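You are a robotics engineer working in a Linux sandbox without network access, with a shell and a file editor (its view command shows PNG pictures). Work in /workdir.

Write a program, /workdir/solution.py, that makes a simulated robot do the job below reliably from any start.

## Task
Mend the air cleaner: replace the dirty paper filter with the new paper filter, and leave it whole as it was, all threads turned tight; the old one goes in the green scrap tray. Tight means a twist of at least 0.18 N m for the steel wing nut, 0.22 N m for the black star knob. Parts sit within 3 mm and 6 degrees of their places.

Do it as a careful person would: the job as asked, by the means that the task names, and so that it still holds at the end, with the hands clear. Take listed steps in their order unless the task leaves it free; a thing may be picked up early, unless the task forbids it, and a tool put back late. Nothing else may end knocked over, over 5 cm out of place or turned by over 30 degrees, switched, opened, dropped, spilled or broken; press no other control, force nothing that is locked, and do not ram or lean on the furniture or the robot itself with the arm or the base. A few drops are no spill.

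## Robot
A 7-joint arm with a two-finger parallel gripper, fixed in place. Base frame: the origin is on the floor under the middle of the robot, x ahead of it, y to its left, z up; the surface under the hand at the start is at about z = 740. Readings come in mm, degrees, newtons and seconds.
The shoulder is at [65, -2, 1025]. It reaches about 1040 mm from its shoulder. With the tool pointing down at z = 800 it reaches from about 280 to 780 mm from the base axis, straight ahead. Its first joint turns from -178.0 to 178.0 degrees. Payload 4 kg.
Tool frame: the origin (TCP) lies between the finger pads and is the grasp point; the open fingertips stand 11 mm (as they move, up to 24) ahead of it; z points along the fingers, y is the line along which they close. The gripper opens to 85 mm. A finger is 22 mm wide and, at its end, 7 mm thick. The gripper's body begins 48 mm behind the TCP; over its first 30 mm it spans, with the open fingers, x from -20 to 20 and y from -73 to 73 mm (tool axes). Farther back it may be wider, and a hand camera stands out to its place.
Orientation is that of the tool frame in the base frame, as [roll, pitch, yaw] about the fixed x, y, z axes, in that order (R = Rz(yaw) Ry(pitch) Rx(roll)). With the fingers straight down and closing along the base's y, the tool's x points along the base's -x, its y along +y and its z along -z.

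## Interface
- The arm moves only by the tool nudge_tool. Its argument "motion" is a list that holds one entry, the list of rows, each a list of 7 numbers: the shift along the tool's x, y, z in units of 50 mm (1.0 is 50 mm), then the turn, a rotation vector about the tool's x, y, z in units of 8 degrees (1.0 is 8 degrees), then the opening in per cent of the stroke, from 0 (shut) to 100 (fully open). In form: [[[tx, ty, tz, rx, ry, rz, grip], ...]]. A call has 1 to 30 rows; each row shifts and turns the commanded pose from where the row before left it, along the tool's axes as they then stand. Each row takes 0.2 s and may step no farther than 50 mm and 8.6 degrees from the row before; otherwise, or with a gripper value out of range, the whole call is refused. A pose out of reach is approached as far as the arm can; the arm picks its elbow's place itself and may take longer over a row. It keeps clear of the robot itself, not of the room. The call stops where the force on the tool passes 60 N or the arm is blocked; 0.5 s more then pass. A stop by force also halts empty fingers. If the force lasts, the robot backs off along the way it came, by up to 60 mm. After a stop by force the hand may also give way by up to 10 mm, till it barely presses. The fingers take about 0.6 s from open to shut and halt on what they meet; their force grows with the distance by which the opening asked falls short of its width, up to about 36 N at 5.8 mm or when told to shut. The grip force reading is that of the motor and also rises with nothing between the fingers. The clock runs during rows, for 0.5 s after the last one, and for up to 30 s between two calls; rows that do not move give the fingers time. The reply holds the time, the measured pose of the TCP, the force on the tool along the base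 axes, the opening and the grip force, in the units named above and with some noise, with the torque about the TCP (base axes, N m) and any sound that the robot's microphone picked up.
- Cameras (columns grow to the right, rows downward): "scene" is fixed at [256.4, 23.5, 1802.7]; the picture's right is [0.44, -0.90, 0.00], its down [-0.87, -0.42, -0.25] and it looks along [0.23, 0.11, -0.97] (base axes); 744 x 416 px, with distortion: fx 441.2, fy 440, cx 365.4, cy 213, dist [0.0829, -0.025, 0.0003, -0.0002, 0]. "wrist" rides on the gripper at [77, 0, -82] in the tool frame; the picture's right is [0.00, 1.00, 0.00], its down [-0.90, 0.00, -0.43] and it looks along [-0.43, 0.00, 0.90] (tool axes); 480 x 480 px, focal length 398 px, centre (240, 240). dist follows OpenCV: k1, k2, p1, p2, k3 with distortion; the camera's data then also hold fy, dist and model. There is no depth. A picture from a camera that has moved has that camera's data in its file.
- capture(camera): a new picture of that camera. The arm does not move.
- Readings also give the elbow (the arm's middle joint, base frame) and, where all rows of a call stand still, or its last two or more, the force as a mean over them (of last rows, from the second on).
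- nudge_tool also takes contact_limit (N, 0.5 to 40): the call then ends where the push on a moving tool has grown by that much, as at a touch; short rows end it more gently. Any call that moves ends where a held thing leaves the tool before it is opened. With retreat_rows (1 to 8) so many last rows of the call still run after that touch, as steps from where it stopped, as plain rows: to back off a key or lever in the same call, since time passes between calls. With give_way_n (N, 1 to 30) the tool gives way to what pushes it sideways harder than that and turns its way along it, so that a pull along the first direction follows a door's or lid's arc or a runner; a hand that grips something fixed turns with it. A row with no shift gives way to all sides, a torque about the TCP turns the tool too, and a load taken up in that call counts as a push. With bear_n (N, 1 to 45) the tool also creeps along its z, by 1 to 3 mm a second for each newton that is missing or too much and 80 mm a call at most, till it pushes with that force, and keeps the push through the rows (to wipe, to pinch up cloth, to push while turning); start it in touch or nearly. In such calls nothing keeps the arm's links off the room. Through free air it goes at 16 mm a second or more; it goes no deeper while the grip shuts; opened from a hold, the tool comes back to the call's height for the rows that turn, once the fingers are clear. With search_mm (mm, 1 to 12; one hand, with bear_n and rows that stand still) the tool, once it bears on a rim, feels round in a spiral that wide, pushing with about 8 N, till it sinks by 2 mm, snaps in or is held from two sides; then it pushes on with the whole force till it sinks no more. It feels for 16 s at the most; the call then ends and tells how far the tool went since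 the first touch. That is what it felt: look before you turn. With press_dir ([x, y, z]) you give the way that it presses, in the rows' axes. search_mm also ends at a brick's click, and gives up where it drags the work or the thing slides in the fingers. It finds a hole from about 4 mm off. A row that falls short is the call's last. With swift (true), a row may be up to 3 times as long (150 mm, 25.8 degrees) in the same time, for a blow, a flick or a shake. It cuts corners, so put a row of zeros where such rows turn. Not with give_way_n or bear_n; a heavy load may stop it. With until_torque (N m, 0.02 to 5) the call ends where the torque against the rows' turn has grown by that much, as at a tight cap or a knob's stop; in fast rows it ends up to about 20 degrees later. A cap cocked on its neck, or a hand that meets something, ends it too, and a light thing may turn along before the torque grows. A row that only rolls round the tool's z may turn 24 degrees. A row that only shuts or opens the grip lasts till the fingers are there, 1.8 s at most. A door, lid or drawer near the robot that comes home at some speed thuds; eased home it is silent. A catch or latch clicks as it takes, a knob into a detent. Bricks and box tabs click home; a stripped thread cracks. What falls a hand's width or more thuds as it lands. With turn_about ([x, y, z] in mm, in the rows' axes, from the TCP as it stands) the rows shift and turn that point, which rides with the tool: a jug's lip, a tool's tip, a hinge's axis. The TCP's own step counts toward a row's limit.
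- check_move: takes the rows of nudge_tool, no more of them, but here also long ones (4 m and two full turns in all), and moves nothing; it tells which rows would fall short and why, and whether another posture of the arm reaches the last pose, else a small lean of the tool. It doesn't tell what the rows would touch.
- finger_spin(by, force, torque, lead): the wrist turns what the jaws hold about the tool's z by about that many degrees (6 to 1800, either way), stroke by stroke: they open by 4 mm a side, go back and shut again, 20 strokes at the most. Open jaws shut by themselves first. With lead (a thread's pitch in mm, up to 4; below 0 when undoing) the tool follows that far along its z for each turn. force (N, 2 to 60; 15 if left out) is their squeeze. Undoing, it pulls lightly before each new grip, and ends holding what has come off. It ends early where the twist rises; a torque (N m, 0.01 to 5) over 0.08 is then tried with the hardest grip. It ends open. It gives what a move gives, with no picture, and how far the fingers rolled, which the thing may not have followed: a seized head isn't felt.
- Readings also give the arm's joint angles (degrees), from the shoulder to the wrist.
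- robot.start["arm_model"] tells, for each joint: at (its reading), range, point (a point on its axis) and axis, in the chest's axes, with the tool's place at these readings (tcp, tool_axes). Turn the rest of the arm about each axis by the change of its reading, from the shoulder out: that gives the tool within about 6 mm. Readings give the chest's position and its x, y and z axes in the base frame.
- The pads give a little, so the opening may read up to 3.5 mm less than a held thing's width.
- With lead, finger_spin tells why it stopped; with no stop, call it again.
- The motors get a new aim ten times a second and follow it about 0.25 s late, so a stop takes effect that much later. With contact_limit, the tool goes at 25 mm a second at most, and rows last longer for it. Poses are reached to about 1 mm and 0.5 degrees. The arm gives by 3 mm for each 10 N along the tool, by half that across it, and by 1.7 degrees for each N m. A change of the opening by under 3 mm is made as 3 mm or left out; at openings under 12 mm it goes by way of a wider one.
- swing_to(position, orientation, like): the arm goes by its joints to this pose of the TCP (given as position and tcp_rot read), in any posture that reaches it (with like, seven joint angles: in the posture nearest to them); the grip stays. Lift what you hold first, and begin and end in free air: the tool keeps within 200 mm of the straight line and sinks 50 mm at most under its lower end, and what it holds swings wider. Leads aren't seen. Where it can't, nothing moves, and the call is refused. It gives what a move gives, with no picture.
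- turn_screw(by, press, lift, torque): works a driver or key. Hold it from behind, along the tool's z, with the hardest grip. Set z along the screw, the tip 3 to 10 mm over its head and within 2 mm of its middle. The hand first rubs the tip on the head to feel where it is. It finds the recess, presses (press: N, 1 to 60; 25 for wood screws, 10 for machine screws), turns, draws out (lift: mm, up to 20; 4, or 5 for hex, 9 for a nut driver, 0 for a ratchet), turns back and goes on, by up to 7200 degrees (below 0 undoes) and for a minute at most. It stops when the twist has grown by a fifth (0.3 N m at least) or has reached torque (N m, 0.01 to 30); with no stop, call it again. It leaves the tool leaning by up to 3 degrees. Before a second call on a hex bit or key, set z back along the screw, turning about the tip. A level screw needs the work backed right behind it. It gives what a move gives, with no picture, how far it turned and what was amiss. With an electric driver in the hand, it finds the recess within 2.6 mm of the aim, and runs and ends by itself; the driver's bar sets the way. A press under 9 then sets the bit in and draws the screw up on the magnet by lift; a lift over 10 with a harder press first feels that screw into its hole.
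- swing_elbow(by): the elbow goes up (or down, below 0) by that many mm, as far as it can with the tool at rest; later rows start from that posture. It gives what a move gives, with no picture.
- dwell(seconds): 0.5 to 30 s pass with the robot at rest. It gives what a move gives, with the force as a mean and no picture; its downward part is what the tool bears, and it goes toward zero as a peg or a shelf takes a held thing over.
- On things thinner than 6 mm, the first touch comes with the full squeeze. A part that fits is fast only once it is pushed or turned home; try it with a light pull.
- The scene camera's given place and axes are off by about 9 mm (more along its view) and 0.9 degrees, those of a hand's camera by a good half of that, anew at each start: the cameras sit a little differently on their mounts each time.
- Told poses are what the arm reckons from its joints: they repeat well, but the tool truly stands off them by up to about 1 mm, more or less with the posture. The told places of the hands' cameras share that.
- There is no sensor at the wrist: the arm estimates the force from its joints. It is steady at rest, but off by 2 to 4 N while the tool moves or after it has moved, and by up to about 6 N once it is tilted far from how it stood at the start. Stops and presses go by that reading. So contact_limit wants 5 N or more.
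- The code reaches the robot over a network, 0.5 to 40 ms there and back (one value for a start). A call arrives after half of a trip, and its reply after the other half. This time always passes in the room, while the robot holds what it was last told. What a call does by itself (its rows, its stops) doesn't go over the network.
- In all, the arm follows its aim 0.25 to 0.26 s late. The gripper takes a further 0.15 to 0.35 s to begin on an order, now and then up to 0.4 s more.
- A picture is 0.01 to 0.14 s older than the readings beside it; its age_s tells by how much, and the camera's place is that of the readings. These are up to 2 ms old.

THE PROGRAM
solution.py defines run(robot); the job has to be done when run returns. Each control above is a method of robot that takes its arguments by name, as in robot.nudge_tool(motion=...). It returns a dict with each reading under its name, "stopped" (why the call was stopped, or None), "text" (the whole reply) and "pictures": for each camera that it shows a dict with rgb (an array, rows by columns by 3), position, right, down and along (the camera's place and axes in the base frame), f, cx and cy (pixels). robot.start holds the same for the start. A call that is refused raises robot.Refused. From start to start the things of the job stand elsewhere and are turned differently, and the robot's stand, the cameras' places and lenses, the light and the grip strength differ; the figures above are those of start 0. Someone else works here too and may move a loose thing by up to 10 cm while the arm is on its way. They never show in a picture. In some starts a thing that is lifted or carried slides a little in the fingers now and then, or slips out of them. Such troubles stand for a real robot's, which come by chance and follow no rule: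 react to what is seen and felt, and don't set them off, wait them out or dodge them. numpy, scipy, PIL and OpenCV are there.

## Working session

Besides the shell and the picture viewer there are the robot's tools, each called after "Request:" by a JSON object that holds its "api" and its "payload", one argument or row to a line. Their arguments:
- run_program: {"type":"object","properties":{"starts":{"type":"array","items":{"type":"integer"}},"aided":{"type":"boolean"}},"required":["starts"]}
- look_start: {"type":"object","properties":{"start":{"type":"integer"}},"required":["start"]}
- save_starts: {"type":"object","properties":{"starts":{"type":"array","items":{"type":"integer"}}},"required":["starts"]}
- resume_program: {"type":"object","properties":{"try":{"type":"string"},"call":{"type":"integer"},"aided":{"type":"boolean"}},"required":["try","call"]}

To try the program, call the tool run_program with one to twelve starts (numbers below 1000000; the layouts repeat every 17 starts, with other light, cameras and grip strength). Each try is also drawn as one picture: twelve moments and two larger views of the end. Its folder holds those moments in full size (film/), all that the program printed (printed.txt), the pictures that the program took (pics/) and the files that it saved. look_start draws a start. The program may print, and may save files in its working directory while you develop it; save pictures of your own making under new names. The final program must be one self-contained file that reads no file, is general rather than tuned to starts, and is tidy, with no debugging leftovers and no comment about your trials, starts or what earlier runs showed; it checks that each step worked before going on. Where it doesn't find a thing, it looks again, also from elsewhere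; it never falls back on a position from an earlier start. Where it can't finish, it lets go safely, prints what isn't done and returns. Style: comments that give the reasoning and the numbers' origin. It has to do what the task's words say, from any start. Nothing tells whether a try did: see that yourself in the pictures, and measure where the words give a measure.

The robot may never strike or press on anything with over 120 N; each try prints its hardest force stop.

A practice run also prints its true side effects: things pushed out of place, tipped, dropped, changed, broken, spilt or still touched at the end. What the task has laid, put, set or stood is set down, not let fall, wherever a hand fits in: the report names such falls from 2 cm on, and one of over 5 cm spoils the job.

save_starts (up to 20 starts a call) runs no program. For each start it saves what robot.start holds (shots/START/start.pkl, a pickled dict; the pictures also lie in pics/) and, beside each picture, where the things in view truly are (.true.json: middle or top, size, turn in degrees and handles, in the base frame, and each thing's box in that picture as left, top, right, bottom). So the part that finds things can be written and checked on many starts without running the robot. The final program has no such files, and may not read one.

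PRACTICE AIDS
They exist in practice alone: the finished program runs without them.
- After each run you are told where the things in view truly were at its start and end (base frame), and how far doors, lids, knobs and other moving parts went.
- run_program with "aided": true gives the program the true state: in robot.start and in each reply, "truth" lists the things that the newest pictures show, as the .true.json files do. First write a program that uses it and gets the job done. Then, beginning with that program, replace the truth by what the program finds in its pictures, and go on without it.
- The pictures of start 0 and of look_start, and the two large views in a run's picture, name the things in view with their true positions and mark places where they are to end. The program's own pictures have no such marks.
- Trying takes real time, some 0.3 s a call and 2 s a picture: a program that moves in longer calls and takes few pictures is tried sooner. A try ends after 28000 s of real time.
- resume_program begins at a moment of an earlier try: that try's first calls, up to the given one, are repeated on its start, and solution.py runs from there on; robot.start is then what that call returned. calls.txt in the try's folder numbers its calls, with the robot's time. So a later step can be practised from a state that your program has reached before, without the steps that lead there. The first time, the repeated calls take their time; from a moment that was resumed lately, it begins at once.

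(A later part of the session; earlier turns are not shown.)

```bash
cd /workdir; cat dev/src/e_job.py
```

```text
# ---------------------------------------------------------------- the job

@dataclass
class Grasp:
    """How a part sits in the hand: its foot in the tool frame, its yaw against the hand's,
    and the hand's pitch at which it is upright."""
    part: Part
    offset: np.ndarray
    turn: float
    pitch: float
    bias: np.ndarray = None
    shifted: bool = False


class Job:
    # Radius and bearing of the TCP for the overview pictures, 400 mm over the bench. The first
    # three cover the space ahead of the robot, the others are for things not found there.
    LOOKOUTS = [(585, 12), (585, -20), (585, 44), (420, 35), (420, -10), (700, 25), (700, -5),
                (560, 72), (560, -50)]
    DOWNWARD = -25.0            # the pitch at which the camera looks straight down
    NOMINAL_BENCH = 740.0       # from the robot's description; measured by touch later

    def __init__(self, robot):
        self.robot = robot
        self.arm = Arm(robot)
        self.camera = Camera()
        self.bench = Bench(self.NOMINAL_BENCH)
        self.grasp = None
        self.yaws = {}          # of the parts on the stud

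    def look(self):
        return Picture({**self.arm.reading, **self.robot.capture(camera="wrist")}, self.camera)

    # ---- getting about

    def travel_height(self):
        """The TCP height at which the fingers, or what they hold, pass over the cleaner."""
        hanging = self.grasp.offset[2] if self.grasp else 0
        return self.bench.height + max(220, STUD_TOP + 12 + hanging)

    def travel(self, place, yaw, pitch=0.0):
        height = self.travel_height()
        if self.arm.position[2] < height - 1:
            self.arm.go(self.arm.at_height(height), stride=25)
        self.arm.go([*place[:2], height], yaw, pitch, stride=25 if self.grasp else 40)

    def lookout(self, radius, direction):
        position = np.array([*polar(radius, direction), self.bench.height + 400])
        if self.arm.position[2] < self.travel_height() - 1:
            self.arm.go(self.arm.at_height(self.travel_height()))
        self.arm.go(position, self.arm.easy_yaw(position), self.DOWNWARD)
        return self.look()

    def choose_hand(self, part, position, yaws, pitches, liked):
        """The yaw and pitch with which the hand gets to a position with the most room."""
        obstacles, easy, choices = self.bench.obstacles(part), self.arm.easy_yaw(position), []
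        obstacles = obstacles[np.linalg.norm(obstacles[:, :2] - position[:2], axis=1) < 300]
        obstacles = np.vstack([obstacles, self.bench.things()[:1]])
        above = np.array([*position[:2], self.bench.height + STUD_TOP + 10 + part.hold])
        for yaw in (nearest(yaw, 360, easy) for yaw in yaws):
            for pitch in pitches:
                axes = tool_axes(yaw, pitch)
                if abs(yaw - easy) < 135 and self.arm.reaches(above, axes) and self.arm.reaches(position, axes):
                    gap = self.bench.clearance(obstacles, position, axes, part.opening)
                    choices.append((min(gap, 20) - 0.03 * abs(yaw - liked) - 0.4 * abs(pitch), yaw, pitch))
        if not choices:
            raise GiveUp(f"the place for the {part.name} is out of reach")
        return max(choices)[1:]

    # ---- finding things

    def survey(self):
        """Find the cleaner, the new filter and the tray, and map the bare bench."""
        arm, bench = self.arm, self.bench
        arm.grip(85)
        radius, direction = self.LOOKOUTS[0]
        arm.unfold(np.array([*polar(radius - 100, direction), bench.height + 400]), 0.0)
        pictures = [self.lookout(*place) for place in self.LOOKOUTS[:3]]
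        # Wood fills most of these pictures, so their commonest chroma is the wood's.
        chroma = np.vstack([p.chroma[~p.covered][::23] for p in pictures])
        wood = np.median(chroma, 0)
        for _ in range(10):
            wood = chroma[np.linalg.norm(chroma - wood, axis=1) < 0.1].mean(0)
        self.camera.wood = wood
        bench.stud = self.spot(CLEANER, "air cleaner", pictures)
        for part in (NEW, TRAY):
            bench.loose[part] = self.spot(part.shape, part.name, pictures)
        for picture in pictures:
            bench.note(picture)

    def spot(self, shape, name, pictures):
        """Find a shape standing on the bench in overview pictures, taking more as needed."""
        def best_in(picture):
            below = np.array([*picture.eye[:2], self.bench.height])
            return picture.find(shape, Pose(below), 375)

        poses = [best_in(picture) for picture in pictures]
        while max((pose.score for pose in poses), default=0) < SURE:
            if len(pictures) == len(self.LOOKOUTS):
                raise GiveUp(f"the {name} was not found")
            pictures.append(self.lookout(*self.LOOKOUTS[len(pictures)]))
            poses.append(best_in(pictures[-1]))
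        return max(poses, key=lambda pose: pose.score)

    def calibrate(self):
        """Find the stud's axis and the camera's true mount together. Seen from four sides, the
        cleaner seems to wander by the mount's error; a touch on the knob fixes the height."""
        arm, bench, camera = self.arm, self.bench, self.camera
        easy = arm.easy_yaw(bench.stud.foot)
        sides = easy + np.array([135, 45, -45, -135])
        pictures = []
        for yaw in sides:
            arm.go(bench.on_stud(232), yaw, 0.0)
            pictures.append(self.look())
        seen = [p.find(CLEANER, bench.stud, 25, bench.stud.yaw + np.array([-5, 0, 5]), height=8, sideways=10)
                for p in pictures]
        good = [(p, pose) for p, pose in zip(pictures, seen) if pose.score > 0.4]
        if len(good) < 3:
            raise GiveUp("the cleaner was not seen well enough from close by")
        # Each sighting is the true foot less the mount's shift; the last rows keep that shift small.
        rows = np.vstack([np.c_[np.eye(3), -p.told_axes] for p, _ in good] + [np.c_[np.zeros((3, 3)), 0.05 * np.eye(3)]])
        solution = np.linalg.lstsq(rows, np.concatenate([pose.foot for _, pose in good] + [np.zeros(3)]), rcond=None)[0]
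        bench.stud, camera.mount[:3] = Pose(solution[:3], np.median([pose.yaw for _, pose in good])), solution[3:]
        self.adjust(pictures, height=3.0)

        arm.grip(0)
        top = bench.on_stud(KNOB.seat + KNOB.shape.height + fingertip(0))
        arm.go(top + 14 * UP)
        arm.probe(top - 14 * UP, stride=1.0)
        lift = arm.tcp[2] - top[2]
        if lift < -13:
            raise GiveUp("the knob was not where it was seen")
        bench.stud = Pose(bench.stud.foot + lift * UP, bench.stud.yaw)
        camera.mount[:3] += lift * pictures[0].told_axes[2]
        arm.go(arm.at_height(arm.position[2] + 10))
        arm.grip(85)

        camera.margin = 2.0
        for yaw in sides[::-1]:
            arm.go(bench.on_stud(KNOB.seat + KNOB.hold + 8), yaw)
            pictures.append(self.look())
        self.adjust(pictures, height=0.01)
        camera.margin, bench.height = 1.0, bench.stud.foot[2]
        for pose in bench.loose.values():
            pose.foot[2] = bench.height

    def adjust(self, pictures, height):
        """Fit the mount and the cleaner's pose to several pictures of the closed cleaner."""
        bench = self.bench
        knob = max((p.find(KNOB.shape, Pose(bench.on_stud(KNOB.seat)), 6) for p in pictures[-2:]),
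                   key=lambda pose: pose.score)

        def posed(x):
            self.camera.mount, bench.stud = x[:6].copy(), Pose(x[6:9], x[9])
            shapes = [(CLEANER, bench.stud), (KNOB.shape, Pose(bench.on_stud(KNOB.seat), x[10]))]
            return [(picture, *shape) for picture in pictures for shape in shapes]

        start = [*self.camera.mount, *bench.stud.foot, bench.stud.yaw, knob.yaw]
        x = fit(posed, start, [3, 3, 3, 1, 1, 1, 5, 5, height, 3, 3], reaches=(5, 4, 3, 2, 1.5))
        self.yaws[KNOB] = x[10]
        if np.median([picture.score(shape, pose) for picture, shape, pose in posed(x)]) < SURE:
            raise GiveUp("the camera could not be calibrated on the cleaner")

    def locate(self, part, picture):
        """Bring a loose part's pose up to date: from this picture, else from the lookouts."""
        known = self.bench.loose[part]
        pose = picture.find(part.shape, known, 8)
        if pose.score < SURE + 0.1:
            pose = max(pose, picture.find(part.shape, known, 125), key=lambda pose: pose.score)
        if pose.score < SURE:
            pose = self.spot(part.shape, part.name, [])
        self.bench.loose[part] = pose
        return pose

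    # ---- holding things

    def close_on(self, part, pose, width=None):
        """Shut the fingers on a part that stands at `pose`. False if the width is wrong."""
        arm = self.arm
        arm.grip(part.squeeze)
        if abs(arm.width - (width or part.width)) > 3.0:
            arm.grip(part.opening)
            return False
        # The jaws centre the part along their closing line.
        offset = arm.tool.T @ (pose.foot - arm.tcp) * [1, 0, 1]
        self.grasp, arm.held = Grasp(part, offset, pose.yaw - arm.yaw, arm.pitch), arm.width
        return True

    def let_go(self):
        self.arm.grip(self.grasp.part.opening)
        self.grasp = None

    def held_pose(self):
        arm, grasp = self.arm, self.grasp
        return Pose(arm.tcp + arm.tool @ grasp.offset, arm.yaw + grasp.turn, (grasp.pitch - arm.pitch) * arm.tool[:, 1])

    def hand_for(self, foot, yaw):
        """The TCP position that puts the held part's foot there, upright."""
        return foot - tool_axes(yaw, self.grasp.pitch) @ self.grasp.offset

    def inspect(self):
        """Look at the part in the hand."""
        arm, grasp = self.arm, self.grasp
        picture, expected = self.look(), self.held_pose()
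        base = grasp.bias if grasp.bias is not None else np.zeros(3)
        fits = [picture.refine(grasp.part.shape, Pose(expected.foot + arm.tool @ base - slid * UP, expected.yaw, expected.tilt),
                               height=2.0, lean=4.0, sideways=2.0) for slid in ((0,) if grasp.bias is None else (0, 3, 6, 9, 12))]
        seen = max(fits, key=lambda pose: pose.score)
        seen = fits[0] if fits[0].score > seen.score - 0.05 else seen
        if seen.score < 0.35:
            raise Slipped
        shift = arm.tool.T @ (seen.foot - expected.foot) - base
        lean = (np.array(seen.tilt) - expected.tilt) @ arm.tool[:, 1]
        if grasp.bias is None:
            grasp.bias = shift
        elif abs(shift[0] + 0.6 * shift[2]) > 1.0 or abs(lean) > 3:
            grasp.offset = grasp.offset + shift * [1, 0, 1]
            grasp.pitch += lean if abs(lean) > 3 else 0
            grasp.shifted = True
        return tuple(shift) + (lean, seen.score, grasp.shifted)

    def pick(self, part):
        """Take a loose part from the bench."""
        arm, bench = self.arm, self.bench
        arm.grip(part.opening)
        for _ in range(6):
            pose = bench.loose[part]
            period = part.shape.period or 15
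            liked = arm.easy_yaw(pose.foot)
            yaw, pitch = self.choose_hand(part, pose.foot + part.hold * UP, pose.yaw + part.across + np.arange(0, 360, period),
                                          (0, -8, -16, -24, -32), liked)
            self.travel(pose.foot, yaw, pitch)
            if apart(self.locate(part, self.look()).foot, pose.foot) > 12:
                continue
            pose = bench.loose[part]
            yaw = nearest(pose.yaw + part.across, period, yaw) if part.shape.period else yaw
            arm.go(pose.foot + (part.shape.height + 45) * UP, yaw)
            if apart(self.locate(part, self.look()).foot, pose.foot) > 5:
                continue
            pose = bench.loose[part]
            yaw = nearest(pose.yaw + part.across, period, yaw) if part.shape.period else yaw
            arm.go(pose.foot + (part.shape.height + 32) * UP, yaw)
            if not self.sink(pose.foot + part.hold * UP):
                continue
            pose = self.look().find(part.shape, pose, 5, [pose.yaw])
            if pose.score < SURE or apart(pose.foot, arm.tcp) > 2.5:
                continue
            if self.close_on(part, pose):
                del bench.loose[part]
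                self.inspect()
                return
        raise GiveUp(f"the {part.name} could not be picked up")

    def sink(self, position):
        """Lower the open fingers round a part."""
        return self.arm.probe(position, stride=3.0)

    def set_down(self, foot, yaw):
        """Stand the held part on the bench or in the tray."""
        arm, part = self.arm, self.grasp.part
        self.travel(self.hand_for(foot, yaw), yaw, self.grasp.pitch)
        self.inspect()
        arm.go(self.hand_for(foot, yaw) + 15 * UP, stride=25)
        self.inspect()
        arm.feel(self.hand_for(foot, yaw) - (0.5 if part is FOAM else 4.0) * UP, stride=1.0)
        arm.move(arm.at_height(max(arm.position[2], arm.tcp[2])))
        pose = Pose(np.array([*self.held_pose().foot[:2], foot[2]]), arm.yaw + self.grasp.turn)
        self.let_go()
        arm.go(arm.at_height(foot[2] + part.shape.height + 45), stride=15)
        self.bench.loose[part] = pose
        self.locate(part, self.look())

    def park(self):
        part = self.grasp.part
        spot = self.bench.free_spot(part, self.arm.shoulder)
        easy = self.arm.easy_yaw(spot)
        yaw, _ = self.choose_hand(part, spot + part.hold * UP, easy + np.arange(0, 360, 15), [self.grasp.pitch], easy)
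        self.set_down(spot, yaw)

    # ---- work at the stud

    def look_at_stack(self, part, height=None):
        """Hover over the stud and fit the part there."""
        arm, bench = self.arm, self.bench
        place = bench.on_stud(max(part.seat + part.hold + 35, STUD_TOP + 30))
        if apart(arm.position, place) > 5:
            self.travel(place, arm.easy_yaw(place))
        arm.go(place, pitch=0.0)
        expected = Pose(bench.on_stud(height or part.seat), self.yaws.get(part, 0.0))
        return self.look().find(part.shape, expected, 2, sideways=0.5, height=1.0)

    def take_off(self, part):
        """Grip a part on the stud and lift it clear."""
        arm, bench = self.arm, self.bench
        arm.grip(part.opening)
        pose = self.look_at_stack(part)
        if pose.score < SURE:
            raise GiveUp(f"the {part.name} was not seen on the stud")
        arm.go(bench.on_stud(part.seat + part.shape.height + 32))
        if not self.sink(bench.on_stud(part.seat + part.hold)):
            raise GiveUp(f"the fingers did not get round the {part.name}")
        pose = self.look().refine(part.shape, Pose(bench.on_stud(part.seat)), sideways=1.0)
        if not self.close_on(part, pose):
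            raise GiveUp(f"the {part.name} could not be gripped")
        self.inspect()
        self.slide(STUD_TOP + 6)
        self.inspect()

    def slide(self, height):
        """Move the held part along the stud till its foot is at a height. Where its hole catches
        on the stud's tip or collar, back off and try a little to the side. Gives the height reached."""
        arm, bench = self.arm, self.bench
        shifts = [np.zeros(2)] * 2 + [polar(r, a) for r in (0.6, 1.2, 1.9) for a in (0, 180, 90, 270, 45, 225, 135, 315)]
        for shift in shifts:
            target = self.hand_for(bench.on_stud(height) + [*shift, 0], arm.yaw)
            arm.move([*target[:2], arm.position[2]])
            way = np.sign(target[2] - arm.position[2])
            if arm.feel(target) or abs(arm.tcp[2] - target[2]) < 3.5:
                return True
            arm.move(arm.position - 3.5 * way * UP)
        return False

    def put_on(self, part, rest=None):
        """Fetch a part and lower it over the stud."""
        arm, bench = self.arm, self.bench
        self.pick(part)
        easy = arm.easy_yaw(bench.stud.foot)
        yaw = easy + 155 if part.pitch else nearest(-self.grasp.turn, 360, easy) if part is COVER else easy
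        self.travel(self.hand_for(bench.stud.foot, yaw), yaw, self.grasp.pitch)
        self.inspect()
        if not part.pitch:
            arm.go(self.hand_for(bench.on_stud(STUD_TOP + 10), yaw), yaw, self.grasp.pitch)
        elif self.grasp.pitch:
            raise Slipped
        if not self.slide((rest or part.seat) - 1.5):
            raise GiveUp(f"the {part.name} did not go over the stud")
        self.inspect()
        if part.pitch:
            return
        arm.move(arm.at_height(max(arm.position[2], arm.tcp[2])))
        self.let_go()
        pose = self.look_at_stack(part)
        if pose.score < SURE or abs(pose.foot[2] - bench.height - part.seat) > 4:
            raise GiveUp(f"the {part.name} is not seated")

    # ---- threads

    def is_caught(self):
        """Pull on the gripped nut or knob by 2.5 mm, about 8 N. If the thread holds it,
        the arm gives instead of rising."""
        arm = self.arm
        low, before = arm.position, arm.tcp[2]
        arm.move(low + 2.5 * UP, stride=1.25)
        caught = arm.tcp[2] - before < 1.4
        if caught:
            arm.move(low)
        return caught

    def regrip(self, part, pose, start, firm):
        """With the fingers open round a nut or knob, turn them to a yaw near `start` that suits
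        it, and shut them. Gives the part's pose."""
        arm = self.arm
        offset = 0 if firm else part.across
        for _ in range(3):
            arm.roll(nearest(pose.yaw + offset, part.shape.period, start))
            seen = self.look().find(part.shape, pose, 1, pose.yaw + np.arange(-30, 31, 6), sideways=0.15, height=1.0)
            if seen.score > SURE - 0.1:
                pose = Pose(self.bench.on_stud(seen.foot[2] - self.bench.height), seen.yaw)
            yaw = nearest(pose.yaw + offset, part.shape.period, arm.yaw)
            target = pose.foot + part.hold * UP
            if abs(yaw - arm.yaw) > 3 or np.linalg.norm(target - arm.position) > 0.6:
                arm.move(target, yaw)
            if self.close_on(part, pose, part.firm if firm else None):
                return pose
        raise GiveUp(f"the {part.name} could not be gripped")

    def unscrew(self, part):
        arm, bench = self.arm, self.bench
        arm.grip(part.opening)
        pose = self.look_at_stack(part)
        if pose.score < SURE - 0.1:
            raise GiveUp(f"the {part.name} was not seen on the stud")
        pose = Pose(bench.on_stud(part.seat), pose.yaw)
        easy = arm.easy_yaw(pose.foot)
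        arm.roll(nearest(pose.yaw, part.shape.period, easy - 45))
        if not self.sink(pose.foot + part.hold * UP):
            raise GiveUp(f"the fingers did not get round the {part.name}")
        self.regrip(part, pose, arm.yaw, firm=True)
        arm.roll(arm.yaw + 90, sweep=5)
        for _ in range(24):
            pose = Pose(bench.on_stud(self.held_pose().foot[2] - bench.height), self.held_pose().yaw)
            self.let_go()
            self.regrip(part, pose, easy - part.stroke / 2, firm=False)
            arm.roll(min(arm.yaw + part.stroke, easy + 160))
            arm.move(arm.position + part.pitch * part.stroke / 360 * UP)
            if not self.is_caught():
                self.inspect()
                self.slide(STUD_TOP + 6)
                self.inspect()
                return
        raise GiveUp(f"the {part.name} did not come off")

    def screw_on(self, part, rest):
        arm, bench = self.arm, self.bench
        self.put_on(part, rest)
        easy = arm.easy_yaw(bench.stud.foot)
        for _ in range(4):
            arm.move(arm.at_height(arm.tcp[2] - 1.2))
            arm.roll(easy - 155, sweep=8)
            arm.move(arm.at_height(arm.tcp[2]))
            if self.is_caught():
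                break
            arm.move(arm.position - 2.5 * UP)
            pose = Pose(bench.on_stud(self.held_pose().foot[2] - bench.height), self.held_pose().yaw)
            self.let_go()
            self.regrip(part, pose, easy + 155 - part.shape.period / 2, firm=False)
        else:
            raise GiveUp(f"the {part.name} did not take its thread")
        for _ in range(24):
            pose = Pose(bench.on_stud(self.held_pose().foot[2] - bench.height), self.held_pose().yaw)
            self.let_go()
            self.regrip(part, pose, easy + 155 - part.shape.period / 2, firm=True)
            if self.tighten(easy - 140):
                self.let_go()
                self.look_at_stack(part)
                return
        raise GiveUp(f"the {part.name} did not get tight")

    def tighten(self, end):
        """One stroke to the yaw `end`. True if the thread got tight on the way."""
        arm = self.arm
        for _ in range(10):
            if arm.roll(end, sweep=8, until_torque=0.3):
                return False
            twists = []
            for _ in range(20):
                if arm.yaw < end - 20:
                    return False
                arm.roll(arm.yaw - 3)
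                twists.append(arm.reading["wrist_torque"][2])
                if len(twists) >= 3 and np.mean(twists[-3:]) > 0.55:
                    return True
                if len(twists) >= 3 and np.mean(twists[-3:]) < 0.2:
                    break
            if arm.yaw < end + 3:
                break
        return False

    def scrap(self):
        tray = self.bench.loose[TRAY]
        yaw = self.arm.easy_yaw(tray.foot)
        self.set_down(tray.foot + TRAY_FLOOR * UP, yaw)

    def retrieve(self, part):
        arm, bench = self.arm, self.bench
        if arm.width > part.width - 4 and part is not FOAM or part is FOAM and "left" not in (arm.reading["stopped"] or ""):
            print("STILL HELD?")
        self.grasp = None
        arm.grip(part.opening)
        arm.go(arm.at_height(bench.height + 270))
        arm.go(pitch=0.0)
        self.look()
        pictures = [self.lookout(*place) for place in self.LOOKOUTS[:3]]
        pose = self.look_at_stack(part) if False else None
        bench.loose[part] = self.spot(part.shape, part.name, pictures)

    def remove(self, part):
        if part in self.bench.loose:
            self.pick(part)
        elif part.pitch:
            self.unscrew(part)
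        else:
            self.take_off(part)
        if part is DIRTY:
            self.scrap()
        else:
            self.park()

    def install(self, part):
        if part.pitch:
            self.screw_on(part, 128 if part is NUT else 160.4)
        else:
            self.put_on(part)

    def persist(self, step, part):
        for _ in range(4):
            try:
                return step(part)
            except Slipped:
                self.retrieve(part)
        raise GiveUp(f"the {part.name} keeps slipping")

    def mend(self):
        self.survey()
        self.calibrate()
        for part in (KNOB, COVER, NUT, RETAINER, FOAM):
            self.persist(self.remove, part)
        self.travel(self.bench.loose[TRAY].foot, self.arm.easy_yaw(self.bench.loose[TRAY].foot))
        self.locate(TRAY, self.look())
        self.persist(self.remove, DIRTY)
        for part in (NEW, FOAM, RETAINER, NUT, COVER, KNOB):
            self.persist(self.install, part)
        self.lookout(*self.LOOKOUTS[0])
        print("DONE")


def run(robot):
    job = Job(robot)
    try:
        job.mend()
    except GiveUp as reason:
        print("Not done:", reason)
```

```bash
cd /workdir; cat dev/show.sh dev/tail.sh dev/pic.sh; cat dev/logs.py; cat dev/t_vis.py | head -60; grep -h "STOP" runs/018_start*/printed.txt | sed 's/.*STOP//' | sed 's/[0-9.]\+/N/g' | sort | uniq -c | sort -rn | head -20
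```

```text
#!/bin/bash
# show.sh run start from to : compact view of the log
sed -n "$3,$4p" runs/$(printf %03d $1)_start$2/printed.txt | sed -e 's/: the force on the tool changed.*//' -e 's/, /,/g' -e 's/^ *//' -e 's/ j7 [-0-9]*//' -e 's/ p0 / /' -e 's/ lean -\?0.0//' -e 's/ dyaw -\?0.0//' | cut -c1-200
#!/bin/bash
# tail.sh run start n [skip] : the last n lines, compact
f=runs/$(printf %03d $1)_start$2/printed.txt; t=$(wc -l < $f); e=$((t-2-${4:-0})); dev/show.sh $1 $2 $((e-$3)) $e | grep -v "choose_hand\|^> inspect\|^< close_on True\|^< sink True"
#!/bin/bash
# pic.sh run start n : file name of logged picture #n
ls runs/$(printf %03d $1)_start$2/pics/*wrist.png | sort -V | sed -n "$(($3+2))p"
import pickle,glob,re,sys,numpy as np,cv2
from PIL import Image
sys.path.insert(0,'/workdir/dev')
import final as F
class Run:
    def __init__(s,run,start):
        s.dir=f'/workdir/runs/{run:03d}_start{start}'; s.L=pickle.load(open(s.dir+'/log.pkl','rb'))
        s.files=sorted(glob.glob(s.dir+'/pics/*wrist.png'),key=lambda f:int(re.search(r'(\d+)_wrist',f)[1]))[1:]
        s.cam=F.Camera(); s.cam.mount=s.L['mount']; s.cam.wood=s.L['wood']; s.cam.margin=1.0; s.n=len(s.L['pics']); s.stud=s.L['stud']
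    def pic(s,n):
        r=dict(s.L['pics'][n]); r['pictures']={'wrist':{**r['cam'],'rgb':np.array(Image.open(s.files[n]).convert('RGB'))}}
        p=F.Picture(r,s.cam); p.truth=r.get('truth') or []; p.raw=r; return p
    def truth(s,n,name): return next((t for t in s.L['pics'][n].get('truth') or [] if name in t['name'] and 'centre' in t),None)
import json,time,sys
exec(open('dev/src/a_vision.py').read()+open('dev/src/b_parts.py').read())
from geo import sheet
def L(r,n,w,cam):
    f=f'runs/{r:03d}_start0/pics/{n:03d}_wrist.png'; c=json.load(open(f[:-4]+'.json')); c['rgb']=cv2.imread(f)[...,::-1].copy()
    Rc=np.array([c['right'],c['down'],c['along']]).T; M=np.array([[0,1,0],[-.9026,0,-.4305],[-.4305,0,.9026]]).T
    Rt=Rc@M.T; pt=np.array(c['position'])-Rt@np.array([76.8,0,-81.45])
    return Picture(dict(pictures=dict(wrist=c),position=pt,tcp_rot=Rotation.from_matrix(Rt).as_euler('xyz',degrees=True),gripper_width=w),cam)
def overlay(p,shape,pose,s=1.5,pad=14,label=''):
    m=cv2.resize(np.where(p.covered[...,None],p.rgb*.6+[0,0,60],p.rgb)[...,::-1].astype(np.uint8),None,fx=s,fy=s,interpolation=cv2.INTER_CUBIC)
    pts,px,n,w=p.match(shape,pose,1.0); uv=p.project(pose.to_base(pts))
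    for (u,v),k in zip(uv,w): cv2.circle(m,(int(round((u+.5)*s-.5)),int(round((v+.5)*s-.5))),1,(0,255,0) if k>0 else (255,0,255),-1)
    if len(uv)<3: uv=np.array([[0,0],[479,479]])
    lo=np.clip(uv.min(0)-pad,0,479)*s; hi=np.clip(uv.max(0)+pad,0,479)*s
    m=m[int(lo[1]):int(hi[1]),int(lo[0]):int(hi[0])][::-1,::-1].copy(); cv2.putText(m,label,(2,11),0,.4,(0,255,255),1); return m
if __name__=='__main__':
  cam=Camera(); cam.mount=np.array([-3.53,3.10,-3.36,-.17,.64,-.01]); cam.margin=1.; cam.wood=np.array([.22,-.2]); ims=[]
  for r,n,w,sh,z in[(2,26,85,CLEANER,740),(2,28,85,KNOB.shape,894),(5,84,50,KNOB.shape,740),(7,226,50,KNOB.shape,740),(7,226,50,NUT.shape,740),(10,307,62,NUT.shape,740),(6,126,85,NUT.shape,859),(6,128,85,NUT.shape,859),(7,242,50,RETAINER.shape,740),(7,229,55,RETAINER.shape,846),(8,275,85,FOAM.shape,740),(10,333,85,FOAM.shape,794),(8,278,85,DIRTY.shape,790),(10,307,62,NEW.shape,740),(6,126,85,NEW.shape,740),(10,305,62,TRAY.shape,740),(10,305,62,DIRTY.shape,744),(5,88,50,COVER.shape,790),(6,121,85,COVER.shape,740),(7,242,50,NUT.shape,740),(10,307,62,KNOB.shape,740),(7,226,50,RETAINER.shape,740),(10,307,62,COVER.shape,740),(5,88,50,KNOB.shape,894),(7,229,55,NUT.shape,859),(2,26,85,NEW.shape,740)]:
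    p=L(r,n,w,cam); t=time.time(); q=p.find(sh,Pose(np.array([*p.tcp[:2],z])),175)
    print(r,n,type(sh).__name__,np.round(q.foot,1),'yaw %.1f score %.2f  t %.1f grain %.1f'%(q.yaw,q.score,time.time()-t,p.grain)); ims.append(overlay(p,sh,q,label='%.2f'%q.score))
  sheet(ims,'pics/d1.png',1900)
     80  in row N: the force on the tool changed by as much as was ask
     74  in row N: the force on the tool changed by as much as was aske
     10  in row N: the torque grew by the amount asked; the commanded p
      8  in row N: the torque grew by the amount asked; the commanded 
      5  in row N: the held thing left the tool; the commanded pose is 
      4  in row N: the held thing left the tool; the commanded pose is
      2  in row N: the force on the tool passed its limit at N N (the 
      1  in row N: the force on the tool passed its limit at N N (the
```

```bash
cd /workdir; for s in 0 1 2 3 4 5 6 7 8 9 10 11; do echo "== $s: $(grep -c . runs/018_start$s/printed.txt) $(grep -E 'DONE|Not done|Error|END' runs/018_start$s/printed.txt | tr '\n' ' ' | cut -c1-200)"; done; ls runs/018_start0; head -5 runs/018_start0/calls.txt | cut -c1-300
```

```text
== 0: 1089 DONE END 1047.6 
== 1: 794 Not done: the arm was stopped: stopped in row 2: the force on the tool passed its limit at 60 N (the readings are from after the stop); the commanded pose is now the measured one END 744.4 
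== 2: 707 Not done: the foam sleeve was not found END 669.4 
== 3: 819 Not done: the foam sleeve could not be picked up END 722.1 
== 4: 1118 DONE END 1088.8 
== 5: 1095 DONE END 1058.5 
== 6: 843 Not done: the foam sleeve could not be picked up END 740.1 
== 7: 866 Not done: the foam sleeve could not be picked up END 751.7 
== 8: 713 Not done: the foam sleeve was not found END 636.4 
== 9: 876 Not done: the foam sleeve could not be picked up END 767.4 
== 10: 734 Not done: the foam sleeve was not found END 676.3 
== 11: 1186 DONE END 1157.3 
calls.txt
film
film.png
log.pkl
pics
printed.txt
solution.py
1 1.2 s nudge_tool
2 7.5 s swing_to
3 8.9 s nudge_tool
4 8.9 s capture
5 12.0 s nudge_tool
```

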